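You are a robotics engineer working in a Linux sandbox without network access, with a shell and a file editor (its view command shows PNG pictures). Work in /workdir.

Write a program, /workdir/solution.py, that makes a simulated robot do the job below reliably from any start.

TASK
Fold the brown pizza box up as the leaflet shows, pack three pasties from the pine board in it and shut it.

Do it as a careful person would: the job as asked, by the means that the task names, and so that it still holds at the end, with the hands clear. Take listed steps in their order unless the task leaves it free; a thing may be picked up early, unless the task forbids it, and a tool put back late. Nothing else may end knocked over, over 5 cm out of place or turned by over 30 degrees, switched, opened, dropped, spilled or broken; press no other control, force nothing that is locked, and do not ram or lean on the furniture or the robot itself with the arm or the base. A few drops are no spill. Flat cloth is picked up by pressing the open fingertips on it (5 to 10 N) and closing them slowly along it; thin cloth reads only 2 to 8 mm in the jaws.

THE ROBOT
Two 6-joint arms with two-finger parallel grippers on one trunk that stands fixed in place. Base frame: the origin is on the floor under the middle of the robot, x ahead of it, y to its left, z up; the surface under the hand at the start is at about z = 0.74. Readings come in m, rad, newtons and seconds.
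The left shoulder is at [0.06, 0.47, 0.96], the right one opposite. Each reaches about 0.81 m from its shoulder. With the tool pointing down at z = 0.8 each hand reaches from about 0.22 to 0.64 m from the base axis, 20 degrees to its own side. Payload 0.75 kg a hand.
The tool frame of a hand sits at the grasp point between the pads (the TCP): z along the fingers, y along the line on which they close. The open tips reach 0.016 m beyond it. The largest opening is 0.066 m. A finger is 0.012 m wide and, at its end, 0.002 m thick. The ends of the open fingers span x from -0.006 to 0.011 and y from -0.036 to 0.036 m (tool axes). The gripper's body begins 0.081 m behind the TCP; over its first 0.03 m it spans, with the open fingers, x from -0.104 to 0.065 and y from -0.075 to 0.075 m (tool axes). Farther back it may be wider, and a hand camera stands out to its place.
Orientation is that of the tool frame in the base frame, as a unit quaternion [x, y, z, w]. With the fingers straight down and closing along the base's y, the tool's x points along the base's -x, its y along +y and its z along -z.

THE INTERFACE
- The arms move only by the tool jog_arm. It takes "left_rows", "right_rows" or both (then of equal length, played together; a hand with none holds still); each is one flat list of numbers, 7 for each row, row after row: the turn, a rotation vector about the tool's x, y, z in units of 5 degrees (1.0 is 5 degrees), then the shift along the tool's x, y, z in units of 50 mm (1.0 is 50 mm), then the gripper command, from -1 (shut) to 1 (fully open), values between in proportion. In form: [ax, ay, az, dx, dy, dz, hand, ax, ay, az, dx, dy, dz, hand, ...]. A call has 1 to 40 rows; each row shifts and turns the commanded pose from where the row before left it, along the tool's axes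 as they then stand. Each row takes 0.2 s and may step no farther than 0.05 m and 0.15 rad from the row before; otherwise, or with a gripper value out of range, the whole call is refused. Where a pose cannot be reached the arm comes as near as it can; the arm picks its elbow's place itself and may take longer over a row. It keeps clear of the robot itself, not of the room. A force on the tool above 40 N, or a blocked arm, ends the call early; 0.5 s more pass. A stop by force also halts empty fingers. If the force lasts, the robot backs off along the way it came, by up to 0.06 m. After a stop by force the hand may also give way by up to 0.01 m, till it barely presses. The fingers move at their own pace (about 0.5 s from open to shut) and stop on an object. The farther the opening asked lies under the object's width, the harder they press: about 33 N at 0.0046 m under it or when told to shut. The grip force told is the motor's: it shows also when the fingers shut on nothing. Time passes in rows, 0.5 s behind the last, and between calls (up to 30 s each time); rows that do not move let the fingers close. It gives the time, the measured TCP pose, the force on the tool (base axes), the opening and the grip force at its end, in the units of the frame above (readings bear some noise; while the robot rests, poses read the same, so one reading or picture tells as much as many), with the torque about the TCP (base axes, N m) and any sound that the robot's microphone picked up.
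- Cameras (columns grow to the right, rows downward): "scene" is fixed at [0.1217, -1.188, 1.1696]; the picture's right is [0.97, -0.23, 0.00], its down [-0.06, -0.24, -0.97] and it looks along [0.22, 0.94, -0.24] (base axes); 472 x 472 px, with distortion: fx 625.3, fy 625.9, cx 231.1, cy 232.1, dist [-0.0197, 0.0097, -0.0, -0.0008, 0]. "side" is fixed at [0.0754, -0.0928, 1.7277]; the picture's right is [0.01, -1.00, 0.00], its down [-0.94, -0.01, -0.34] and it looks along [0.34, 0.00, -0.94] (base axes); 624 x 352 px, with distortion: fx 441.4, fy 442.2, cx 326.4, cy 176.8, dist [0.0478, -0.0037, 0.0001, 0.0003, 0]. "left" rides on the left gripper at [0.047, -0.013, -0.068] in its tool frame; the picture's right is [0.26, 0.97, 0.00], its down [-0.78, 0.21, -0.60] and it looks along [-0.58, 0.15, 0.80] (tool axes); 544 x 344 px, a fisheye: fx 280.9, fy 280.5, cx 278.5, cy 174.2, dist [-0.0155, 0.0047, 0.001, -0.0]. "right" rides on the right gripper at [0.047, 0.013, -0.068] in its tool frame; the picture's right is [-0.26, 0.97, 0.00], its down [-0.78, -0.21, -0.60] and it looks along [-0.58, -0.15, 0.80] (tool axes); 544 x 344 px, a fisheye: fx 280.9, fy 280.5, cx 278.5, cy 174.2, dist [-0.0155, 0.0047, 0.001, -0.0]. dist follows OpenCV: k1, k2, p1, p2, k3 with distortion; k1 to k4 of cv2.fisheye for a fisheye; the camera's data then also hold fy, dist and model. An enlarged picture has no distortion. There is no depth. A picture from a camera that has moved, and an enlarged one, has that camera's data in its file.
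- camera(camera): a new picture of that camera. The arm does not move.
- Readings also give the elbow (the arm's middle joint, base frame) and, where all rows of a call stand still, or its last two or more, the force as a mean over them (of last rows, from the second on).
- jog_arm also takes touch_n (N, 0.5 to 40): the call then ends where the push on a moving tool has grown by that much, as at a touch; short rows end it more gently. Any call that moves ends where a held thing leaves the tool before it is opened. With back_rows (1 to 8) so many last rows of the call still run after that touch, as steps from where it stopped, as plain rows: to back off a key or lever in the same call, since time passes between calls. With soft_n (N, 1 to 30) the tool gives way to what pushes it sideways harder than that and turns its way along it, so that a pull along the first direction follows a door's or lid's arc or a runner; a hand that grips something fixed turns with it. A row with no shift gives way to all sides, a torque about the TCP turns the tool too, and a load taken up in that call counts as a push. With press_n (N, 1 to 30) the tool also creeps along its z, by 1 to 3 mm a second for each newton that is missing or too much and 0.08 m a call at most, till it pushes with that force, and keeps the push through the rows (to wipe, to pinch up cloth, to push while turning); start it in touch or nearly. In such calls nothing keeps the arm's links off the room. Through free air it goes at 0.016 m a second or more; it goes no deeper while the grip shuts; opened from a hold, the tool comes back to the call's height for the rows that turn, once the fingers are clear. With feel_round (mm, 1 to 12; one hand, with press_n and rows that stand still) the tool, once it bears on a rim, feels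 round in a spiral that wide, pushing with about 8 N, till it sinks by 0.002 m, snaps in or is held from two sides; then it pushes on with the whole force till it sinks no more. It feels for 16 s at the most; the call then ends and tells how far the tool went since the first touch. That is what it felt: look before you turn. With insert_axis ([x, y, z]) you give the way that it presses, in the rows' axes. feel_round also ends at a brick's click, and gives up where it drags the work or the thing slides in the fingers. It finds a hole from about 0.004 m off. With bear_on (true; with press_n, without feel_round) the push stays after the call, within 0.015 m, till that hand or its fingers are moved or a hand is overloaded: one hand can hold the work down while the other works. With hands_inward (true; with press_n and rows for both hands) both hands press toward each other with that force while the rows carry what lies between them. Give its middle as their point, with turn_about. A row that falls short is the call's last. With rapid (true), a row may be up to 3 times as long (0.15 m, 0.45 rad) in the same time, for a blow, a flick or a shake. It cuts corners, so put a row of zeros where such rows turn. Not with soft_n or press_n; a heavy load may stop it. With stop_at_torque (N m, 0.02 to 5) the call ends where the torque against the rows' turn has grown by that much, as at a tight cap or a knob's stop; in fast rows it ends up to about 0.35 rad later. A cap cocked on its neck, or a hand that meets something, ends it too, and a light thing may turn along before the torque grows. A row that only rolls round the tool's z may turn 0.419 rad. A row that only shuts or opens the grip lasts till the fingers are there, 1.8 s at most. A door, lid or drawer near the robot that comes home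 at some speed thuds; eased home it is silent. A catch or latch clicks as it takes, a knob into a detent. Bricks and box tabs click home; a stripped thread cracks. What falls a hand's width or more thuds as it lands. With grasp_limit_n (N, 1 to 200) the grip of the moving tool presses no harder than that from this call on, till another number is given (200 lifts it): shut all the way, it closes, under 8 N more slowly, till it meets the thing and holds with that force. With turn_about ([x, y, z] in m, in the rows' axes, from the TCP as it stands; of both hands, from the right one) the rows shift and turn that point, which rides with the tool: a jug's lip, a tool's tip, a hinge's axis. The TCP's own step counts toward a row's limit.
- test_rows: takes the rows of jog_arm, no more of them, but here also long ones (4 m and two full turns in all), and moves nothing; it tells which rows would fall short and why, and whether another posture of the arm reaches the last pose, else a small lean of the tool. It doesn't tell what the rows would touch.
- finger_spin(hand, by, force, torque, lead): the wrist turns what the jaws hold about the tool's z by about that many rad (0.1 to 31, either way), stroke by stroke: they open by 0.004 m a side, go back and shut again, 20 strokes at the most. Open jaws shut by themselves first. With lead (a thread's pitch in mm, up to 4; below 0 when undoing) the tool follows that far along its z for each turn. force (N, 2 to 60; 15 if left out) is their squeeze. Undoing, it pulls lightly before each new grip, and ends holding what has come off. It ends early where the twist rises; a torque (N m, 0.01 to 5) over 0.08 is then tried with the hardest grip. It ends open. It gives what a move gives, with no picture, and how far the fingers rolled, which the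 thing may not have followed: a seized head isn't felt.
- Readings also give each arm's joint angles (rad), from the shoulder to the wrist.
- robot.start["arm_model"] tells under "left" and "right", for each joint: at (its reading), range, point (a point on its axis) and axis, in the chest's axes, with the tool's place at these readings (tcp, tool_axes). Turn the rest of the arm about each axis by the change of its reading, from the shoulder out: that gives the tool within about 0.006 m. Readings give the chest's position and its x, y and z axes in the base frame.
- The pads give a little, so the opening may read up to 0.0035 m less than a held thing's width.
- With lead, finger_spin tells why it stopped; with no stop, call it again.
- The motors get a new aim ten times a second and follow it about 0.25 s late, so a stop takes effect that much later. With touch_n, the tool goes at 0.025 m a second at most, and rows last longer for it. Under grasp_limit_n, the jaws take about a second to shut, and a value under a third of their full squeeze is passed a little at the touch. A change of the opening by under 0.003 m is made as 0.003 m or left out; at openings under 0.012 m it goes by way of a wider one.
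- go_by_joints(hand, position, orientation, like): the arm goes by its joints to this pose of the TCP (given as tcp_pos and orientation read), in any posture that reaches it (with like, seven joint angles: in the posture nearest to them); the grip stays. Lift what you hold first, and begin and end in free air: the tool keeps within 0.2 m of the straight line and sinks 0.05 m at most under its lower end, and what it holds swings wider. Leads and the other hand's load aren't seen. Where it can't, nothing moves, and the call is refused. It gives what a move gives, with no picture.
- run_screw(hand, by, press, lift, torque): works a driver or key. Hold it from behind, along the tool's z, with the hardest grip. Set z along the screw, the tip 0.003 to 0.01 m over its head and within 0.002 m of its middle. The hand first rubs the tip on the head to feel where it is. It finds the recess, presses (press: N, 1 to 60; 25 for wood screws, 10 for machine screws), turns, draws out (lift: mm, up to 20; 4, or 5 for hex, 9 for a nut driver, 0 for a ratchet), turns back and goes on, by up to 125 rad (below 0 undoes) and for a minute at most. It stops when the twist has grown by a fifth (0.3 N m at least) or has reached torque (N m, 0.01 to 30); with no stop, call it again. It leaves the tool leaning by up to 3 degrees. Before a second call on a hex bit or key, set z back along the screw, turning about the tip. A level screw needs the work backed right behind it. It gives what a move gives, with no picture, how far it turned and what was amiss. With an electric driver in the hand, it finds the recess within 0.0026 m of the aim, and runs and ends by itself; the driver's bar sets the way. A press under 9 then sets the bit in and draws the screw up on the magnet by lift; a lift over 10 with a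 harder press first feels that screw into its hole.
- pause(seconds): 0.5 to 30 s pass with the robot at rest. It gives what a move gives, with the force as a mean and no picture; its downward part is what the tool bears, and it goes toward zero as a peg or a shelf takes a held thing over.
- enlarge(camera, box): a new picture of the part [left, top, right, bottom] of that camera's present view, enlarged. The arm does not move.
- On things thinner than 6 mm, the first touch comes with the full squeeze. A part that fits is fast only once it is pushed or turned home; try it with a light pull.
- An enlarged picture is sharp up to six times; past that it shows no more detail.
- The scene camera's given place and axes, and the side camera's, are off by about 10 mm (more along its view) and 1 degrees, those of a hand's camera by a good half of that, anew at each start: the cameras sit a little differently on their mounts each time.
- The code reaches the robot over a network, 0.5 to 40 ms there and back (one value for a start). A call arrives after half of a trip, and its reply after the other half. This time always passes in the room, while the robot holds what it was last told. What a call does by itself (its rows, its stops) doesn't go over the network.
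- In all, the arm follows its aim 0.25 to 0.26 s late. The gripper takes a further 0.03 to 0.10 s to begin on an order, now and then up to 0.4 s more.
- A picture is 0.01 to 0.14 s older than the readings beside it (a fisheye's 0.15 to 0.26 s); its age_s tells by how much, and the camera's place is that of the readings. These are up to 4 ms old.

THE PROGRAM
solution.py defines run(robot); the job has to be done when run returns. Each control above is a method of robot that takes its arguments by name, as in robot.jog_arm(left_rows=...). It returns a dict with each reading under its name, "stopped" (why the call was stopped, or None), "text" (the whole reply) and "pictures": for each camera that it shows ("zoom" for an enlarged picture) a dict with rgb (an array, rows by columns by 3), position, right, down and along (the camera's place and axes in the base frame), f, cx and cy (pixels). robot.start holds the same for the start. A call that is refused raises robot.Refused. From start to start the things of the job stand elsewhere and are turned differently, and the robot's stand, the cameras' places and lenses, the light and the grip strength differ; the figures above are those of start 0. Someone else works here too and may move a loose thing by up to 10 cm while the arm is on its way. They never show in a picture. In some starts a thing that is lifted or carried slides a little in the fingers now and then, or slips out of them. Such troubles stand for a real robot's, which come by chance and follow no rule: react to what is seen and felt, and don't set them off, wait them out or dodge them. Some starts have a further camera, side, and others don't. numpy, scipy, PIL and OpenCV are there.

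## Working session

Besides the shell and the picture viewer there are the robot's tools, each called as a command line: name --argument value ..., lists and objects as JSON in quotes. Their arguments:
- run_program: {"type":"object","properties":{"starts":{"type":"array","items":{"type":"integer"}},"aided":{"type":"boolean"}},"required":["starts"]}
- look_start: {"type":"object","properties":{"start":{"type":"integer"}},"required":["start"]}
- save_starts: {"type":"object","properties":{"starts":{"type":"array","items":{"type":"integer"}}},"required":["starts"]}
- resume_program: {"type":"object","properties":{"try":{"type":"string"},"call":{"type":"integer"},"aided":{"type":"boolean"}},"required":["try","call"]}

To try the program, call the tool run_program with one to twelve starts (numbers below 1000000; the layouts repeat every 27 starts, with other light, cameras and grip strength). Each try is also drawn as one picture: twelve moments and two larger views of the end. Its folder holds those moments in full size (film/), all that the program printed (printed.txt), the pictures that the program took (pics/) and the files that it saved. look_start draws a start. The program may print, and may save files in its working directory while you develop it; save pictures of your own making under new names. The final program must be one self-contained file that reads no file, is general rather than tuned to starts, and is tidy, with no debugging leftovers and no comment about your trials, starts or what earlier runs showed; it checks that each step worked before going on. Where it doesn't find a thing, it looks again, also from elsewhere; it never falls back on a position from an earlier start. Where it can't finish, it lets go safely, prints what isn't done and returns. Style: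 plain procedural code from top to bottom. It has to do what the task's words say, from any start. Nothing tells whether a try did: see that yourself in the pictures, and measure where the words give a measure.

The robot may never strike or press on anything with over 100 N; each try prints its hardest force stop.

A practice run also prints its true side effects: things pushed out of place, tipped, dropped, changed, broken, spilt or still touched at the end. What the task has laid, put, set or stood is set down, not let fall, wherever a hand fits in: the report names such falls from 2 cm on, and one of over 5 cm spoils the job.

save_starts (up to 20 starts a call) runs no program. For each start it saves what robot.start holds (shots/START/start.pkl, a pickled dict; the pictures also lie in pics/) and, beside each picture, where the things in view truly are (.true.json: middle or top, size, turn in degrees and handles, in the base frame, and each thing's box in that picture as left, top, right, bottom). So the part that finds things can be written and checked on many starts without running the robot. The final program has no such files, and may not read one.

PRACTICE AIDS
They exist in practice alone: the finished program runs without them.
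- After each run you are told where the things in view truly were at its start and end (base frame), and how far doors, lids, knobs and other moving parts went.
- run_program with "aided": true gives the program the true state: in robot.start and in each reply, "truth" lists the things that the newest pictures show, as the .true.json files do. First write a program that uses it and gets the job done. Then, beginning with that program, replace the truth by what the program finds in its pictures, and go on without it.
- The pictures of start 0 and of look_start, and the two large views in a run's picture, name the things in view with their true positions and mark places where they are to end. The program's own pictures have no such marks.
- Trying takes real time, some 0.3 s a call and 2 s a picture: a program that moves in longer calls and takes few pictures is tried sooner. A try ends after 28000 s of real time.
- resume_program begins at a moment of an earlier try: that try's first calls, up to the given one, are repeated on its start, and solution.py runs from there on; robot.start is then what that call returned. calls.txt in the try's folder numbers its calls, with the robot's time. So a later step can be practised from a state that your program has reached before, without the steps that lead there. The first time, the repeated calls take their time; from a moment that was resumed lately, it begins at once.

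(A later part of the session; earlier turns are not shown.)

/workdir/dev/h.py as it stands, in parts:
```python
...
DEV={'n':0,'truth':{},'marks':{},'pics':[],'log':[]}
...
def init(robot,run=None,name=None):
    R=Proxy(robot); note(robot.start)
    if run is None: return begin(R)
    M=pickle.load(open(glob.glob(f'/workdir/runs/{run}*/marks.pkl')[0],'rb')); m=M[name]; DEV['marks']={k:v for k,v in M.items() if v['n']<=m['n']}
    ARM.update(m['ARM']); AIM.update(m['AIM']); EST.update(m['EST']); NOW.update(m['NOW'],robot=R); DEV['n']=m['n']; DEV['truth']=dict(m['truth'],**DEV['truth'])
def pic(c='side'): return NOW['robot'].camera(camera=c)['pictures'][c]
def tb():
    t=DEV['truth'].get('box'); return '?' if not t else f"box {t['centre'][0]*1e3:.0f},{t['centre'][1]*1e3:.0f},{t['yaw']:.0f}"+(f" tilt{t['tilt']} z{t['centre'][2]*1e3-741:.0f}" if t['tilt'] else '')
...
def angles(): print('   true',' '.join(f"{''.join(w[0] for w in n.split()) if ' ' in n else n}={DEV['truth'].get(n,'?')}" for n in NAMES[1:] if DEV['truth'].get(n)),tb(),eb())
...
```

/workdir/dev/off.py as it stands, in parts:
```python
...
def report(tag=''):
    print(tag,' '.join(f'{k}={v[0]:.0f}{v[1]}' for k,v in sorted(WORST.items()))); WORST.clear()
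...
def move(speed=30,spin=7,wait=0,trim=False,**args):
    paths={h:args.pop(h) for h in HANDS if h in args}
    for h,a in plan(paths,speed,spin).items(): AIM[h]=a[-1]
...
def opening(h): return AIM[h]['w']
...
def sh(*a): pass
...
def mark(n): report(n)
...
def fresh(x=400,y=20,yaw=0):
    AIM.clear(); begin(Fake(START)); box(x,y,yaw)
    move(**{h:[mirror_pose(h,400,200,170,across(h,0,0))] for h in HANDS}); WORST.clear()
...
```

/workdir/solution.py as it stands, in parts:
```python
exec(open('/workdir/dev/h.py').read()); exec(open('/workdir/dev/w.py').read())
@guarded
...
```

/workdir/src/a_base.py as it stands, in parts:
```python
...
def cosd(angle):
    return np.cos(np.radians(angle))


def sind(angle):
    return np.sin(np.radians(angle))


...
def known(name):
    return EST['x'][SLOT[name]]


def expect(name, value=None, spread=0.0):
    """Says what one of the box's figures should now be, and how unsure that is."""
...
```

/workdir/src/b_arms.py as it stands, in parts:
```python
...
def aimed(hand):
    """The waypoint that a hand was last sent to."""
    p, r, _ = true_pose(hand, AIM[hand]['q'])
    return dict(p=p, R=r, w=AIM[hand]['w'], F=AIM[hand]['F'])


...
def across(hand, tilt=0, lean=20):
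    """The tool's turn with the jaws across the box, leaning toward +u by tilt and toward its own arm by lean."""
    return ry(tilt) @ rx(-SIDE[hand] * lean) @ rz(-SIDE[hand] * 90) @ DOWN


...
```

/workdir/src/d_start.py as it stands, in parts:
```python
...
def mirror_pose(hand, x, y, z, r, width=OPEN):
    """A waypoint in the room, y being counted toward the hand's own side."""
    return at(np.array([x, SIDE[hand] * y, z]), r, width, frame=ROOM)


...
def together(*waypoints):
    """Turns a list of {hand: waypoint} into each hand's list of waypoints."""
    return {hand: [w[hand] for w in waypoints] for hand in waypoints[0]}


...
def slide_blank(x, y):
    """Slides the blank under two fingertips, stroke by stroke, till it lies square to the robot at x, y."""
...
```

resume_program --try "030_start9" --call 45 --aided true

```text
start 9: the program ran to its end; ended at 90 s after 21 calls; force stops 0; side effects: none; picture: runs/031_start9/film.png
truly, at the start (base frame, m): brown pizza box middle [0.42, -0.002, 0.741], turned -29.0 degrees; pasty middle [0.419, -0.313, 0.764], turned -91.0 degrees; brown pizza box inside top [0.421, 0.0, 0.743], turned -29.0 degrees; pasty middle [0.499, -0.307, 0.764], turned -83.0 degrees; pasty middle [0.339, -0.319, 0.764], turned -80.0 degrees; brown pizza box left front ear middle [0.259, -0.053, 0.741], turned to -0.0 degrees (shut 90.0, open 0.0); brown pizza box left side middle [0.319, 0.054, 0.741], turned to 0.0 degrees (shut 90.0, open 0.0); brown pizza box front wall middle [0.361, -0.107, 0.741], turned to -0.0 degrees (shut 90.0, open 0.0); brown pizza box wall top middle [0.348, -0.131, 0.741], turned to -0.0 degrees (shut 90.0, open 0.0); brown pizza box inner wall middle [0.335, -0.155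, 0.741], turned to 0.0 degrees (shut 90.0, open 0.0); brown pizza box left back ear middle [0.378, 0.159, 0.741], turned to 0.0 degrees (shut 90.0, open 0.0); brown pizza box back wall middle [0.479, 0.104, 0.741], turned to -0.0 degrees (shut 90.0, open 0.0); brown pizza box right front ear middle [0.461, -0.165, 0.741], turned to -0.0 degrees (shut 90.0, open 0.0); brown pizza box right side middle [0.521, -0.058, 0.741], turned to 0.0 degrees (shut 90.0, open 0.0); pine board middle [0.419, -0.313, 0.746], turned -86.0 degrees; brown pizza box right back ear middle [0.579, 0.047, 0.741], turned to 0.0 degrees (shut 90.0, open 0.0)
truly, at the end (base frame, m): brown pizza box middle [0.447, 0.026, 0.741], turned 3.0 degrees; pasty middle [0.419, -0.313, 0.764], turned -91.0 degrees; brown pizza box inside top [0.447, 0.028, 0.743], turned 3.0 degrees; pasty middle [0.499, -0.307, 0.764], turned -83.0 degrees; pasty middle [0.339, -0.319, 0.764], turned -80.0 degrees; brown pizza box left front ear middle [0.338, -0.102, 0.742], turned to 0.0 degrees (shut 90.0, open 0.0); brown pizza box left side middle [0.331, 0.02, 0.742], turned to 0.1 degrees (shut 90.0, open 0.0); brown pizza box right side middle [0.562, 0.033, 0.742], turned to 0.4 degrees (shut 90.0, open 0.0); brown pizza box front wall middle [0.454, -0.094, 0.742], turned to 0.2 degrees (shut 90.0, open 0.0); brown pizza box back wall middle [0.44, 0.147, 0.741], turned to -0.0 degrees (shut 90.0, open 0.0); brown pizza box wall top middle [0.455, -0.122, 0.742], turned to 0.0 degrees (shut 90.0, open 0.0); brown pizza box inner wall middle [0.457, -0.148, 0.742], turned to 0.0 degrees (shut 90.0, open 0.0); brown pizza box right front ear middle [0.569, -0.089, 0.742], turned to -0.0 degrees (shut 90.0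, open 0.0); brown pizza box right back ear middle [0.555, 0.153, 0.742], turned to 0.1 degrees (shut 90.0, open 0.0); brown pizza box left back ear middle [0.325, 0.14, 0.742], turned to 0.4 degrees (shut 90.0, open 0.0); brown pizza box lid middle [0.433, 0.262, 0.741], turned to -0.0 degrees (shut 90.0, open 0.0)
truly, parts that move: brown pizza box left front ear turns from 90 (shut) to 0 (open) degrees: -0 at the start, -0 to -0 on the way, 0 at the end; brown pizza box left side turns from 90 (shut) to 0 (open) degrees: 0 at the start, 0 to 10.6 on the way, 0.1 at the end; brown pizza box front wall turns from 90 (shut) to 0 (open) degrees: -0 at the start, -0 to 0.2 on the way, 0.2 at the end; brown pizza box wall top turns from 90 (shut) to 0 (open) degrees: -0 at the start, -0 to -0 on the way, 0 at the end; brown pizza box inner wall turns from 90 (shut) to 0 (open) degrees: 0 at the start, 0 to 0 on the way, 0 at the end; brown pizza box left back ear turns from 90 (shut) to 0 (open) degrees: 0 at the start, 0 to 0.4 on the way, 0.4 at the end; brown pizza box back wall turns from 90 (shut) to 0 (open) degrees: -0 at the start, -0 to 0.1 on the way, -0 at the end; brown pizza box right front ear turns from 90 (shut) to 0 (open) degrees: -0 at the start, -0 to -0 on the way, -0 at the end
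47 down [-142.6, 17.6, 3.4] F[-4, 3, 25] w66 0.2 box 439,21,0
47 down [-146.1, -86.1, 3.5] F[-2, -4, 3] w66 0.2 box 439,21,0
48 sq [-140.2, 17.7, 3.5] F[-4, 1, 24] w62 0.3 box 438,22,-1
49 lift [-138.6, 17.8, 11.6] F[-6, 4, 22] w61 10.1 box 438,22,-1
50 in [-137.9, -85.3, 2.8] F[-8, -6, 3] w66 10.1 box 438,22,-1
51 15 [-126.4, -88.6, 9.2] F[-2, 6, -8] w66 10.6 box 445,28,3
52 25 [-100.5, -94.5, 22.7] F[0, 0, -5] w66 10.6 box 445,28,3
53 35 [-97.2, -92.5, 31.1] F[1, 1, -5] w66 10.6 box 445,28,3
54 50 [-88.8, -91.5, 39.7] F[1, 2, -5] w66 10.6 box 445,28,3
55 65 [-74.8, -96.0, 41.5] F[-3, -5, 1] w66 10.6 box 445,28,3
56 80 [-64.6, -99.4, 41.0] F[-4, -4, 1] w66 10.6 box 445,28,3
57 rest [-124.7, -85.2, 14.9] F[0, 0, 3] w66 10.6 box 445,28,3
[near half: call 58, 78 s]
60 120 [-50.2, -103.6, 30.8] F[-4, -6, 2] w66 0.1 box 447,26,3
61 135 [-47.3, -104.2, 21.6] F[-4, -4, 3] w66 0.1 0.0 box 447,26,3
62 145 [-46.0, -107.5, 14.0] F[-4, -4, 3] w66 0.1 0.0 box 447,26,3
63 155 [-47.8, -108.1, 6.0] F[-2, -2, 3] w66 0.1 0.0 box 447,26,3
64 rest [-113.4, -85.0, 90.8] F[1, 1, -4] w66 0.1 0.0 0.4 box 447,26,3
[near: call 65, 90 s]
   true front=0.2 flap=0.4 near=0.1 nbe=0.4 nw=0.5 far=0.4 fbe=0.1 fw=0.3 box 447,26,3 est 436.9,20.6,-0.6
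```

```bash
cd /workdir; cat > dev/w.py <<'E'
def other(h): return 'left' if h=='right' else 'right'
def wall(s,K,lean,tilt,hlean=35,vh=85,va=15,plean=20,top=40):
    name='far' if s>0 else 'near'; Hh=other(K); fk=s*SIDE[K]
    def pinch(h,z,t,w,F=0,g=None,rows=1):
        a=at(np.array([s*80,SIDE[h]*72,z+5*sind(plean)+t/12]),across(h,-s*t,plean),w,-s*SIDE[h],force=(0,0,-F),rows=rows)
        return a if g is None else dict(a,w=g)
    R=across(K,s*tilt,lean)
    def hook(u,z,F=(0,0,0),rows=1): return at(np.array([s*u,SIDE[K]*vh,z+5*sind(lean)]),R,OPEN,fk,force=F,rows=rows)
    def hold(z,F=0,Fu=0): return at(np.array([-s*10,SIDE[Hh]*va,z+5*sind(hlean)]),across(Hh,0,hlean),0,force=(s*Fu,0,-F),rows=2 if F and not Fu else 1)
    def on(a,r,off,Fu,Fz):
        return {K:hook(91.5+r*cosd(a)+off*sind(a),1.5+r*sind(a)-off*cosd(a),(-s*Fu,0,Fz)),Hh:hold(2,18,0.6*Fu)}
    move(**{h:[pinch(h,70,0,66),pinch(h,15,0,66)] for h in HANDS},wait=1,trim=True)
    move(**{h:[pinch(h,2,0,66),pinch(h,2,0,66,16,rows=2)] for h in HANDS},speed=10)
    move(**{Hh:[pinch(Hh,2,0,60,16,44)]},wait=4,grasp_limit_n=12); sh('sq',Hh,s*SIDE[Hh],name)
    move(**{Hh:[pinch(Hh,2,8,60,16,44)]},spin=2.3); sh('lift',Hh,s*SIDE[Hh],name)
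    move(**{K:[pinch(K,2,0,58,14,42)]},wait=4,grasp_limit_n=14); sh('sq2',K,fk,name)
    move(**{Hh:[pinch(Hh,2,8,66,10)]},wait=1); sh('open',K,fk,name)
    for t in (12,26,top):
        move(**{K:[pinch(K,2,t,opening(K),12,42)]},spin=3); sh(t,K,fk,name)
    move(**{K:[pinch(K,2,20,opening(K),6,42),pinch(K,8,10,66),pinch(K,50,0,66)]},spin=5,speed=15,grasp_limit_n=200); sh('rest',K,fk,name)
    move(**{Hh:[pinch(Hh,2,8,66),pinch(Hh,50,0,66),hold(50),hold(15)],K:[pinch(K,50,0,66),hook(150,50),hook(150,30),hook(150,15)]},wait=1,trim=True,grasp_limit_n=200); mark(name+' set')
    move(**{Hh:[hold(2),hold(2,18)],K:[hook(148,3),hook(136,3)]},speed=8); sh('in',K,fk,name)
    for a,r,off,Fu,Fz in ((20,43,10,4,1),(30,42,9,6,3),(45,39,6,6,4),(60,35,3,6,3),(80,32,2,6,1),(100,32,2,7,-1),(120,32,2,7,-4),(135,32,2,6,-6),(145,32,2,6,-9),(153,32,2,5,-12)):
        move(**together(on(a,r,off,Fu,Fz)),speed=5); sh(a,K,fk,name,name+' front ear')
    move(**together(*[on(a,32,2,max(0,min(6,(a-85)*0.08))*sind(a),max(0,min(6,(a-85)*0.08))*cosd(a)) for a in range(145,60,-20)]),speed=10)
    move(**{K:[hook(115,90)]}); sh('rest',K,fk,name,name+' front ear',name+' back ear')
    move(**{Hh:[hold(2),hold(90)]})
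E
cat > dev/t3.py <<'E'
exec(open('/workdir/dev/off.py').read()); exec(open('/workdir/dev/w.py').read())
for s,x,K,lean,tilt,hl in ((-1,400,'right',15,15,30),(1,400,'left',28,12,30),(1,390,'left',28,15,30)):
    fresh(x,20)
    try: print(s,x,K,lean,tilt,hl); wall(s,K,lean,tilt,hl); report()
    except Trouble as e: print(e)
E
python3 dev/t3.py
```

```text
-1 400 right 15 15 30
near set hands=20 l limit=27j1 l q5=23 r limit=18j1 r q5=21 stand=24r table=24rcarr-1
 hands=31 l limit=25j1 l q5=34 r limit=36j1 r q5=20 stand=23r table=39lcam
1 400 left 28 12 30
far set hands=20 l limit=12j1 l q5=8 r limit=9j1 r q5=35 stand=169r table=24lcarr-1
 hands=39 l limit=11j1 l q5=53 r limit=23j1 r q5=34 stand=169r table=39rcam
1 390 left 28 15 30
far set hands=20 l limit=11j1 l q5=8 r limit=12j1 r q5=34 stand=159r table=24lcarr-1
 hands=45 l limit=11j1 l q5=56 r limit=24j1 r q5=32 stand=159r table=39rcam
```

```bash
cd /workdir; sed -i 's/plean=20,top=40/plean={"left":20,"right":20},top=40/; s/5\*sind(plean)/5*sind(plean[h])/; s/-s\*t,plean)/-s*t,plean[h])/' dev/w.py; cat > solution.py <<'E'
exec(open('/workdir/dev/h.py').read()); exec(open('/workdir/dev/w.py').read())
@guarded
def run(robot):
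    init(robot,'030','slid'); slide_blank(400,20); mark('slid2')
    wall(-1,'right',15,15,30); mark('near'); pic(); angles()
E
```

```text
(no output)
```

resume_program --try "030_start9" --call 45 --aided true

```text
start 9: the program ran to its end; ended at 78 s after 12 calls; force stops 1, the hardest at 48 N; side effects: oven box left side is still touched; picture: runs/032_start9/film.png
truly, at the start (base frame, m): brown pizza box middle [0.42, -0.002, 0.741], turned -29.0 degrees; pasty middle [0.419, -0.313, 0.764], turned -91.0 degrees; brown pizza box inside top [0.421, 0.0, 0.743], turned -29.0 degrees; pasty middle [0.499, -0.307, 0.764], turned -83.0 degrees; pasty middle [0.339, -0.319, 0.764], turned -80.0 degrees; brown pizza box left front ear middle [0.259, -0.053, 0.741], turned to -0.0 degrees (shut 90.0, open 0.0); brown pizza box left side middle [0.319, 0.054, 0.741], turned to 0.0 degrees (shut 90.0, open 0.0); brown pizza box front wall middle [0.361, -0.107, 0.741], turned to -0.0 degrees (shut 90.0, open 0.0); brown pizza box wall top middle [0.348, -0.131, 0.741], turned to -0.0 degrees (shut 90.0, open 0.0); brown pizza box inner wall middle [0.335, -0.155, 0.741], turned to 0.0 degrees (shut 90.0, open 0.0); brown pizza box left back ear middle [0.378, 0.159, 0.741], turned to 0.0 degrees (shut 90.0, open 0.0); brown pizza box back wall middle [0.479, 0.104, 0.741], turned to -0.0 degrees (shut 90.0, open 0.0); brown pizza box right front ear middle [0.461, -0.165, 0.741], turned to -0.0 degrees (shut 90.0, open 0.0); brown pizza box right side middle [0.521, -0.058, 0.741], turned to 0.0 degrees (shut 90.0, open 0.0); pine board middle [0.419, -0.313, 0.746], turned -86.0 degrees; brown pizza box right back ear middle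 [0.579, 0.047, 0.741], turned to 0.0 degrees (shut 90.0, open 0.0)
truly, at the end (base frame, m): brown pizza box middle [0.4, 0.021, 0.741], turned 1.0 degrees; pasty middle [0.419, -0.313, 0.764], turned -91.0 degrees; brown pizza box inside top [0.4, 0.023, 0.743], turned 1.0 degrees; pasty middle [0.499, -0.307, 0.764], turned -83.0 degrees; pasty middle [0.339, -0.319, 0.764], turned -80.0 degrees; brown pizza box left back ear middle [0.283, 0.14, 0.742], turned to 0.4 degrees (shut 90.0, open 0.0); brown pizza box left front ear middle [0.286, -0.103, 0.742], turned to 0.0 degrees (shut 90.0, open 0.0); brown pizza box left side middle [0.284, 0.02, 0.742], turned to 1.4 degrees (shut 90.0, open 0.0); brown pizza box back wall middle [0.399, 0.142, 0.742], turned to 0.0 degrees (shut 90.0, open 0.0); brown pizza box front wall middle [0.401, -0.1, 0.742], turned to 0.3 degrees (shut 90.0, open 0.0); brown pizza box wall top middle [0.401, -0.127, 0.742], turned to 0.0 degrees (shut 90.0, open 0.0); brown pizza box inner wall middle [0.402, -0.154, 0.742], turned to 0.0 degrees (shut 90.0, open 0.0); brown pizza box left lid wing middle [0.292, 0.259, 0.742], turned to 0.5 degrees (shut 90.0, open 0.0); brown pizza box lid middle [0.398, 0.257, 0.742], turned to -0.1 degrees (shut 90.0, open 0.0); brown pizza box right back ear middle [0.514, 0.142, 0.742], turned to 0.1 degrees (shut 90.0, open 0.0); brown pizza box right front ear middle [0.517, -0.1, 0.742], turned to 0.0 degrees (shut 90.0, open 0.0)
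truly, parts that move: brown pizza box left front ear turns from 90 (shut) to 0 (open) degrees: -0 at the start, -0 to -0 on the way, 0 at the end; brown pizza box left side turns from 90 (shut) to 0 (open) degrees: 0 at the start, 0 to 1.5 on the way, 1.4 at the end; brown pizza box front wall turns from 90 (shut) to 0 (open) degrees: -0 at the start, -0 to 0.3 on the way, 0.3 at the end; brown pizza box wall top turns from 90 (shut) to 0 (open) degrees: -0 at the start, -0 to -0 on the way, 0 at the end; brown pizza box inner wall turns from 90 (shut) to 0 (open) degrees: 0 at the start, 0 to 0 on the way, 0 at the end; brown pizza box left back ear turns from 90 (shut) to 0 (open) degrees: 0 at the start, 0 to 0.4 on the way, 0.4 at the end; brown pizza box back wall turns from 90 (shut) to 0 (open) degrees: -0 at the start, -0 to 0.2 on the way, 0 at the end; brown pizza box right front ear turns from 90 (shut) to 0 (open) degrees: -0 at the start, -0 to -0 on the way, 0 at the end
[slid2: call 51, 68 s]
54 sq [-138.4, 76.7, 3.5] F[-7, 9, 25] w56 0.5 box 399,20,0
55 lift [-127.2, 76.7, 9.5] F[-1, 4, 20] w46 0.9 box 399,20,0
56 sq2 [-138.7, -76.2, 3.7] F[-6, -9, 22] w57 1.5 box 399,20,0
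  !! 57 stopped in row 2 (left hand): the force on the tool passed its limit at 48 N (the readings are from after the stop); the commanded pose is now the measured one
Traceback (most recent call last):
  File "<string>", line 51, in run
  File "solution.py", line 5, in run
    wall(-1,'right',15,15,30); mark('near'); pic(); angles()
    ~~~~^^^^^^^^^^^^^^^^^^^^^
  File "<string>", line 17, in wall
  File "/workdir/src/b_arms.py", line 155, in move
    raise Trouble(short)
<run_path>.Trouble: stopped in row 2 (left hand): the force on the tool passed its limit at 48 N (the readings are from after the stop); the commanded pose is now the measured one

[error: call 57, 78 s]
```

```bash
cd /workdir; cat > solution.py <<'E'
exec(open('/workdir/dev/h.py').read())
@guarded
def run(robot):
    init(robot,'032','slid2'); pic(); b0=DEV['truth']['box']; off=np.array([known('x')-b0['centre'][0]*1e3,known('y')-b0['centre'][1]*1e3,known('yaw')-b0['yaw']])
    for s,h in ((-1,'left'),(1,'right'),(-1,'right'),(1,'left')):
      name='far' if s>0 else 'near'; lean=25
      o='left' if h=='right' else 'right'; move(**{o:[dict(p=aimed(o)['p']+[0,0,40]),mirror_pose(o,400,230,130,across(o,0,5))]})
      for t0,F,lim in ((-1.5,16,12),(-3.5,16,12),(-5.5,16,12),(-3.5,11,12),(-3.5,16,9)):
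        def pinch(z,t,w,F=0,g=None,rows=1):
            a=at(np.array([s*80,SIDE[h]*72,z+5*sind(lean)]),across(h,-s*t,lean),w,-s*SIDE[h],force=(0,0,-F),rows=rows)
            return a if g is None else dict(a,w=g)
        b=DEV['truth']['box']
        for k,v in zip(('x','y','yaw'),np.array([b['centre'][0]*1e3,b['centre'][1]*1e3,b['yaw']])+off): expect(k,v)
        try:
            move(**{h:[pinch(30,t0,66),pinch(12,t0,66)]},wait=1,trim=True)
            move(**{h:[pinch(2,t0,66),pinch(2,t0,66,F,rows=2)]},speed=10); za,zb=tip(h,-s*SIDE[h])[2],tip(h,s*SIDE[h])[2]
            move(**{h:[pinch(2,t0,60,F,44)]},wait=4,grasp_limit_n=lim); w1=opening(h); zb1=tip(h,s*SIDE[h])[2]
            move(**{h:[pinch(2,6.5,60,F,44)]},spin=2.5); w2=opening(h); a=DEV['truth'][name]; f=NOW['reading'][h+'_force']
            move(**{h:[pinch(2,6.5,60,0,w2),pinch(14,6.5,60,0,w2),pinch(25,0,66)]},speed=10,grasp_limit_n=200)
            print(name,h,t0,F,lim,f'zA{za:.1f} zB{zb:.1f}/{zb1:.1f} w{w1:.0f}/{w2:.0f} ang {a} F{np.round(f).tolist()}',tb())
        except Trouble as e: move(**{h:[dict(p=aimed(h)['p']+[0,0,25])]})
E
```

```text
(no output)
```

resume_program --try "032_start9" --call 51 --aided true

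```text
start 9: the program ran to its end; ended at 194 s after 91 calls; force stops 2, the hardest at 46 N; side effects: none; picture: runs/033_start9/film.png
truly, at the start (base frame, m): brown pizza box middle [0.42, -0.002, 0.741], turned -29.0 degrees; pasty middle [0.419, -0.313, 0.764], turned -91.0 degrees; brown pizza box inside top [0.421, 0.0, 0.743], turned -29.0 degrees; pasty middle [0.499, -0.307, 0.764], turned -83.0 degrees; pasty middle [0.339, -0.319, 0.764], turned -80.0 degrees; brown pizza box left front ear middle [0.259, -0.053, 0.741], turned to -0.0 degrees (shut 90.0, open 0.0); brown pizza box left side middle [0.319, 0.054, 0.741], turned to 0.0 degrees (shut 90.0, open 0.0); brown pizza box front wall middle [0.361, -0.107, 0.741], turned to -0.0 degrees (shut 90.0, open 0.0); brown pizza box wall top middle [0.348, -0.131, 0.741], turned to -0.0 degrees (shut 90.0, open 0.0); brown pizza box inner wall middle [0.335, -0.155, 0.741], turned to 0.0 degrees (shut 90.0, open 0.0); brown pizza box left back ear middle [0.378, 0.159, 0.741], turned to 0.0 degrees (shut 90.0, open 0.0); brown pizza box back wall middle [0.479, 0.104, 0.741], turned to -0.0 degrees (shut 90.0, open 0.0); brown pizza box right front ear middle [0.461, -0.165, 0.741], turned to -0.0 degrees (shut 90.0, open 0.0); brown pizza box right side middle [0.521, -0.058, 0.741], turned to 0.0 degrees (shut 90.0, open 0.0); pine board middle [0.419, -0.313, 0.746], turned -86.0 degrees; brown pizza box right back ear middle [0.579, 0.047, 0.741], turned to 0.0 degrees (shut 90.0, open 0.0)
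truly, at the end (base frame, m): brown pizza box middle [0.361, 0.015, 0.742], turned -3.0 degrees; pasty middle [0.419, -0.313, 0.764], turned -91.0 degrees; brown pizza box inside top [0.361, 0.016, 0.743], turned -3.0 degrees; pasty middle [0.499, -0.307, 0.764], turned -83.0 degrees; pasty middle [0.339, -0.319, 0.764], turned -80.0 degrees; brown pizza box right back ear middle [0.483, 0.128, 0.742], turned to 0.2 degrees (shut 90.0, open 0.0); brown pizza box right side middle [0.476, 0.008, 0.742], turned to -0.3 degrees (shut 90.0, open 0.0); brown pizza box back wall middle [0.368, 0.135, 0.742], turned to 0.0 degrees (shut 90.0, open 0.0); pine board middle [0.419, -0.313, 0.746], turned -86.0 degrees; brown pizza box inner wall middle [0.351, -0.16, 0.742], turned to -0.0 degrees (shut 90.0, open 0.0); brown pizza box right lid wing middle [0.48, 0.248, 0.742], turned to 0.3 degrees (shut 90.0, open 0.0); brown pizza box wall top middle [0.352, -0.133, 0.742], turned to -0.0 degrees (shut 90.0, open 0.0); brown pizza box front wall middle [0.354, -0.106, 0.742], turned to 0.2 degrees (shut 90.0, open 0.0); brown pizza box right front ear middle [0.469, -0.114, 0.742], turned to 0.3 degrees (shut 90.0, open 0.0); brown pizza box lid middle [0.374, 0.25, 0.742], turned to -0.0 degrees (shut 90.0, open 0.0); brown pizza box left back ear middle [0.252, 0.141, 0.742], turned to 0.4 degrees (shut 90.0, open 0.0)
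truly, parts that move: brown pizza box left front ear turns from 90 (shut) to 0 (open) degrees: -0 at the start, -0 to 0.2 on the way, 0.1 at the end; brown pizza box left side turns from 90 (shut) to 0 (open) degrees: 0 at the start, 0 to 10.5 on the way, 0.1 at the end; brown pizza box front wall turns from 90 (shut) to 0 (open) degrees: -0 at the start, -0 to 0.3 on the way, 0.2 at the end; brown pizza box wall top turns from 90 (shut) to 0 (open) degrees: -0 at the start, -0 to -0 on the way, -0 at the end; brown pizza box inner wall turns from 90 (shut) to 0 (open) degrees: 0 at the start, 0 to 0 on the way, -0 at the end; brown pizza box left back ear turns from 90 (shut) to 0 (open) degrees: 0 at the start, 0 to 0.5 on the way, 0.4 at the end; brown pizza box back wall turns from 90 (shut) to 0 (open) degrees: -0 at the start, -0 to 0.3 on the way, 0 at the end; brown pizza box right front ear turns from 90 (shut) to 0 (open) degrees: -0 at the start, -0 to 0.4 on the way, 0.3 at the end
near left -1.5 16 12 zA4.8 zB2.6/2.6 w58/57 ang 9.9 F[-6.0, 8.0, 23.0] box 402,15,0
  !! 61 stopped in row 4 (left hand): the force on the tool passed its limit at 46 N (the readings are from after the stop); the commanded pose is now the measured one
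  !! 65 stopped in row 5 (left hand): the force on the tool passed its limit at 46 N (the readings are from after the stop); the commanded pose is now the measured one
near left -3.5 11 12 zA6.3 zB2.5/2.4 w54/53 ang 10.5 F[-8.0, 7.0, 18.0] box 400,10,0
near left -3.5 16 9 zA6.1 zB2.3/2.2 w57/54 ang 9.7 F[-9.0, 6.0, 24.0] box 398,8,0
far right -1.5 16 12 zA2.7 zB1.0/2.4 w56/53 ang 8.9 F[8.0, 7.0, 10.0] box 394,6,-1
far right -3.5 16 12 zA2.8 zB0.1/0.9 w55/52 ang 9.9 F[9.0, 5.0, 11.0] box 390,5,-3
far right -5.5 16 12 zA4.6 zB0.2/0.4 w46/45 ang 0.1 F[9.0, 6.0, 9.0] box 384,5,-4
far right -3.5 11 12 zA4.0 zB0.5/0.8 w46/46 ang 8.4 F[6.0, 4.0, 8.0] box 381,4,-5
far right -3.5 16 9 zA3.1 zB0.3/0.6 w56/55 ang 9.7 F[7.0, 4.0, 11.0] box 379,3,-6
  !! 105 right hand out of reach, approached as far as the arm can: row 2 (row 2: the arm would meet the robot's body; short by 0.012 m and 0.035 rad)
  !! 108 right hand out of reach, approached as far as the arm can: row 1 (row 1: the arm would meet the robot's body; short by 0.01 m and 0.017 rad)
  !! 110 right hand out of reach, approached as far as the arm can: row 2 (row 2: the arm would meet the robot's body; short by 0.015 m and 0.0 rad)
  !! 112 right hand out of reach, approached as far as the arm can: row 2 (row 2: the arm would meet the robot's body; short by 0.005 m and 0.0 rad)
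  !! 115 right hand out of reach, approached as far as the arm can: row 1 (row 1: the arm would meet the robot's body; short by 0.006 m and 0.0 rad)
far left -1.5 16 12 zA4.8 zB3.4/4.2 w56/55 ang 9.7 F[8.0, -6.0, 11.0] box 375,6,-6
far left -3.5 16 12 zA4.9 zB2.2/2.8 w56/55 ang 11.0 F[9.0, -7.0, 12.0] box 372,8,-6
far left -5.5 16 12 zA6.6 zB2.3/2.4 w46/46 ang 9.7 F[9.0, -7.0, 11.0] box 367,10,-5
far left -3.5 11 12 zA5.3 zB2.4/3.1 w50/47 ang 9.7 F[8.0, -7.0, 6.0] box 362,12,-4
far left -3.5 16 9 zA4.7 zB2.2/2.5 w56/56 ang 10.9 F[7.0, -6.0, 12.0] box 361,15,-3
```

```bash
cd /workdir; python3 - <<'E'
s=open('dev/w.py').read()
a=s.index("    move(**{h:[pinch(h,70"); b=s.index("    move(**{Hh:[hold(2),hold(2,18)],K")
s=s[:a]+'''    P=14+2*s
    move(**{h:[pinch(h,70,-2.5,64),pinch(h,15,-2.5,64)] for h in HANDS},wait=1,trim=True)
    move(**{h:[pinch(h,2,-2.5,64),pinch(h,2,-2.5,64,P if h==Hh else 6,rows=2)] for h in HANDS},speed=10)
    move(**{Hh:[pinch(Hh,2,-2.5,59,P,44)]},wait=4,grasp_limit_n=10); sh('sq',Hh,s*SIDE[Hh],name)
    move(**{Hh:[pinch(Hh,2,6.5,59,P,44)],K:[pinch(K,2,0,64,6),pinch(K,2,0,64,P)]},spin=2.5); sh('lift',Hh,s*SIDE[Hh],name)
    move(**{K:[pinch(K,2,0,57,P,42)]},wait=4,grasp_limit_n=13); sh('sq2',K,fk,name)
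    w1=opening(Hh)+3
    move(**{Hh:[pinch(Hh,2,6.5,59,8,w1)]},wait=1); sh('open',K,fk,name)
    for t in (12,26,top):
        move(**{K:[pinch(K,2,t,opening(K),P-3,42)]},spin=3); sh(t,K,fk,name)
    w2=opening(K)
    move(**{K:[pinch(K,2,top,w2),pinch(K,20,top,w2),pinch(K,50,0,66)]},speed=10); sh('rest',K,fk,name)
    move(**{Hh:[pinch(Hh,2,6.5,59,0,w1),pinch(Hh,20,6.5,59,0,w1),pinch(Hh,50,0,66),hold(50),hold(15)],K:[pinch(K,50,0,66),hook(150,50),hook(150,30),hook(150,15)]},wait=1,trim=True,grasp_limit_n=200); mark(name+' set')
'''+s[b:]
s=s.replace("[s*80,SIDE","[s*81,SIDE")
open('dev/w.py','w').write(s)
E
cat > solution.py <<'E'
exec(open('/workdir/dev/h.py').read()); exec(open('/workdir/dev/w.py').read())
@guarded
def run(robot):
    init(robot,'030','slid')
    wall(-1,'right',15,18,30); mark('near'); pic(); angles()
E
```

```text
(no output)
```

resume_program --try "030_start9" --call 45 --aided true

```text
start 9: the program ran to its end; ended at 96 s after 26 calls; force stops 0; side effects: none; picture: runs/034_start9/film.png
truly, at the start (base frame, m): brown pizza box middle [0.42, -0.002, 0.741], turned -29.0 degrees; pasty middle [0.419, -0.313, 0.764], turned -91.0 degrees; brown pizza box inside top [0.421, 0.0, 0.743], turned -29.0 degrees; pasty middle [0.499, -0.307, 0.764], turned -83.0 degrees; pasty middle [0.339, -0.319, 0.764], turned -80.0 degrees; brown pizza box left front ear middle [0.259, -0.053, 0.741], turned to -0.0 degrees (shut 90.0, open 0.0); brown pizza box left side middle [0.319, 0.054, 0.741], turned to 0.0 degrees (shut 90.0, open 0.0); brown pizza box front wall middle [0.361, -0.107, 0.741], turned to -0.0 degrees (shut 90.0, open 0.0); brown pizza box wall top middle [0.348, -0.131, 0.741], turned to -0.0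 degrees (shut 90.0, open 0.0); brown pizza box inner wall middle [0.335, -0.155, 0.741], turned to 0.0 degrees (shut 90.0, open 0.0); brown pizza box left back ear middle [0.378, 0.159, 0.741], turned to 0.0 degrees (shut 90.0, open 0.0); brown pizza box back wall middle [0.479, 0.104, 0.741], turned to -0.0 degrees (shut 90.0, open 0.0); brown pizza box right front ear middle [0.461, -0.165, 0.741], turned to -0.0 degrees (shut 90.0, open 0.0); brown pizza box right side middle [0.521, -0.058, 0.741], turned to 0.0 degrees (shut 90.0, open 0.0); pine board middle [0.419, -0.313, 0.746], turned -86.0 degrees; brown pizza box right back ear middle [0.579, 0.047, 0.741], turned to 0.0 degrees (shut 90.0, open 0.0)
truly, at the end (base frame, m): brown pizza box middle [0.441, 0.021, 0.741], turned 0.0 degrees; pasty middle [0.419, -0.313, 0.764], turned -91.0 degrees; brown pizza box inside top [0.441, 0.023, 0.743], turned 0.0 degrees; pasty middle [0.499, -0.307, 0.764], turned -83.0 degrees; pasty middle [0.339, -0.319, 0.764], turned -80.0 degrees; brown pizza box left front ear middle [0.341, -0.102, 0.764], turned to -8.1 degrees (shut 90.0, open 0.0); brown pizza box left side middle [0.344, 0.02, 0.765], turned to 76.5 degrees (shut 90.0, open 0.0); brown pizza box back wall middle [0.44, 0.142, 0.742], turned to 0.0 degrees (shut 90.0, open 0.0); brown pizza box right side middle [0.557, 0.022, 0.742], turned to 0.3 degrees (shut 90.0, open 0.0); brown pizza box front wall middle [0.442, -0.1, 0.742], turned to 0.0 degrees (shut 90.0, open 0.0); brown pizza box wall top middle [0.442, -0.127, 0.742], turned to 0.0 degrees (shut 90.0, open 0.0); brown pizza box left back ear middle [0.339, 0.14, 0.764], turned to -8.8 degrees (shut 90.0, open 0.0); brown pizza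 box inner wall middle [0.443, -0.154, 0.742], turned to 0.0 degrees (shut 90.0, open 0.0); brown pizza box right back ear middle [0.556, 0.142, 0.742], turned to 0.1 degrees (shut 90.0, open 0.0); brown pizza box right front ear middle [0.558, -0.101, 0.742], turned to 0.0 degrees (shut 90.0, open 0.0); brown pizza box lid middle [0.44, 0.257, 0.742], turned to -0.1 degrees (shut 90.0, open 0.0)
truly, parts that move: brown pizza box left front ear turns from 90 (shut) to 0 (open) degrees: -0 at the start, -22.1 to 0.2 on the way, -8.1 at the end; brown pizza box left side turns from 90 (shut) to 0 (open) degrees: 0 at the start, 0 to 145.2 on the way, 76.5 at the end; brown pizza box front wall turns from 90 (shut) to 0 (open) degrees: -0 at the start, -0 to 0.1 on the way, 0 at the end; brown pizza box wall top turns from 90 (shut) to 0 (open) degrees: -0 at the start, -0 to -0 on the way, 0 at the end; brown pizza box inner wall turns from 90 (shut) to 0 (open) degrees: 0 at the start, 0 to 0 on the way, 0 at the end; brown pizza box left back ear turns from 90 (shut) to 0 (open) degrees: 0 at the start, -22.2 to 0.4 on the way, -8.8 at the end; brown pizza box back wall turns from 90 (shut) to 0 (open) degrees: -0 at the start, -0 to 0.3 on the way, 0 at the end; brown pizza box right front ear turns from 90 (shut) to 0 (open) degrees: -0 at the start, -0 to -0 on the way, 0 at the end
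48 sq [-139.7, 74.2, 1.7] F[-7, 5, 19] w58 0.2 box 439,21,0
49 lift [-138.4, 74.2, 10.1] F[-5, 5, 18] w57 10.7 box 439,21,0
50 sq2 [-138.1, -74.1, 2.8] F[-3, -2, 17] w56 10.8 box 438,21,0
51 open [-137.9, -74.3, 2.8] F[-4, -3, 14] w56 10.8 box 439,20,0
52 12 [-135.8, -74.5, 13.2] F[-4, -5, 13] w48 23.9 box 439,20,0
53 26 [-131.1, -74.5, 23.2] F[-10, -8, 15] w47 37.5 box 439,20,-1
54 40 [-123.9, -74.4, 31.6] F[-11, -11, 16] w44 50.7 box 440,21,0
55 rest [-146.8, -72.1, 52.2] F[5, 6, -3] w66 21.8 box 441,21,0
[near set: call 56, 80 s]
57 in [-136.2, -85.3, 5.0] F[-3, -5, 1] w66 21.8 box 441,21,0
58 20 [-127.6, -88.7, 7.3] F[-3, 0, -4] w66 23.9 0.0 box 441,21,0
59 30 [-120.8, -88.4, 17.7] F[-5, 0, -4] w66 38.4 0.0 box 441,21,0
60 45 [-111.7, -88.1, 26.9] F[-4, 0, -7] w66 54.4 0.0 box 441,21,0
61 60 [-100.4, -88.3, 33.2] F[-7, -3, -4] w66 70.8 0.2 box 441,21,0
62 80 [-91.0, -88.1, 35.7] F[-9, -5, 2] w66 86.7 0.2 box 441,21,0
63 100 [-78.0, -89.1, 35.3] F[-10, -3, 2] w66 107.9 0.2 box 441,21,0
64 120 [-69.1, -89.0, 31.4] F[-7, 0, 4] w66 123.7 0.2 box 441,21,0
65 135 [-63.5, -88.8, 27.0] F[-8, -3, 7] w66 135.5 -1.6 box 441,21,0
66 145 [-62.3, -88.7, 23.0] F[-10, -3, 14] w66 141.1 -11.7 box 441,21,0
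67 153 [-63.2, -88.2, 19.6] F[-12, -6, 20] w66 145.2 -22.1 box 441,21,0
69 rest [-114.3, -84.5, 90.3] F[2, 1, -4] w66 76.5 -8.1 -8.8 box 441,21,0
[near: call 70, 96 s]
   true lid=-0.1 flap=0.4 near=76.5 nfe=-8.1 nbe=-8.8 nw=0.5 far=0.3 fbe=0.1 fw=0.3 box 441,21,0 est 436.9,20.6,-0.6
```

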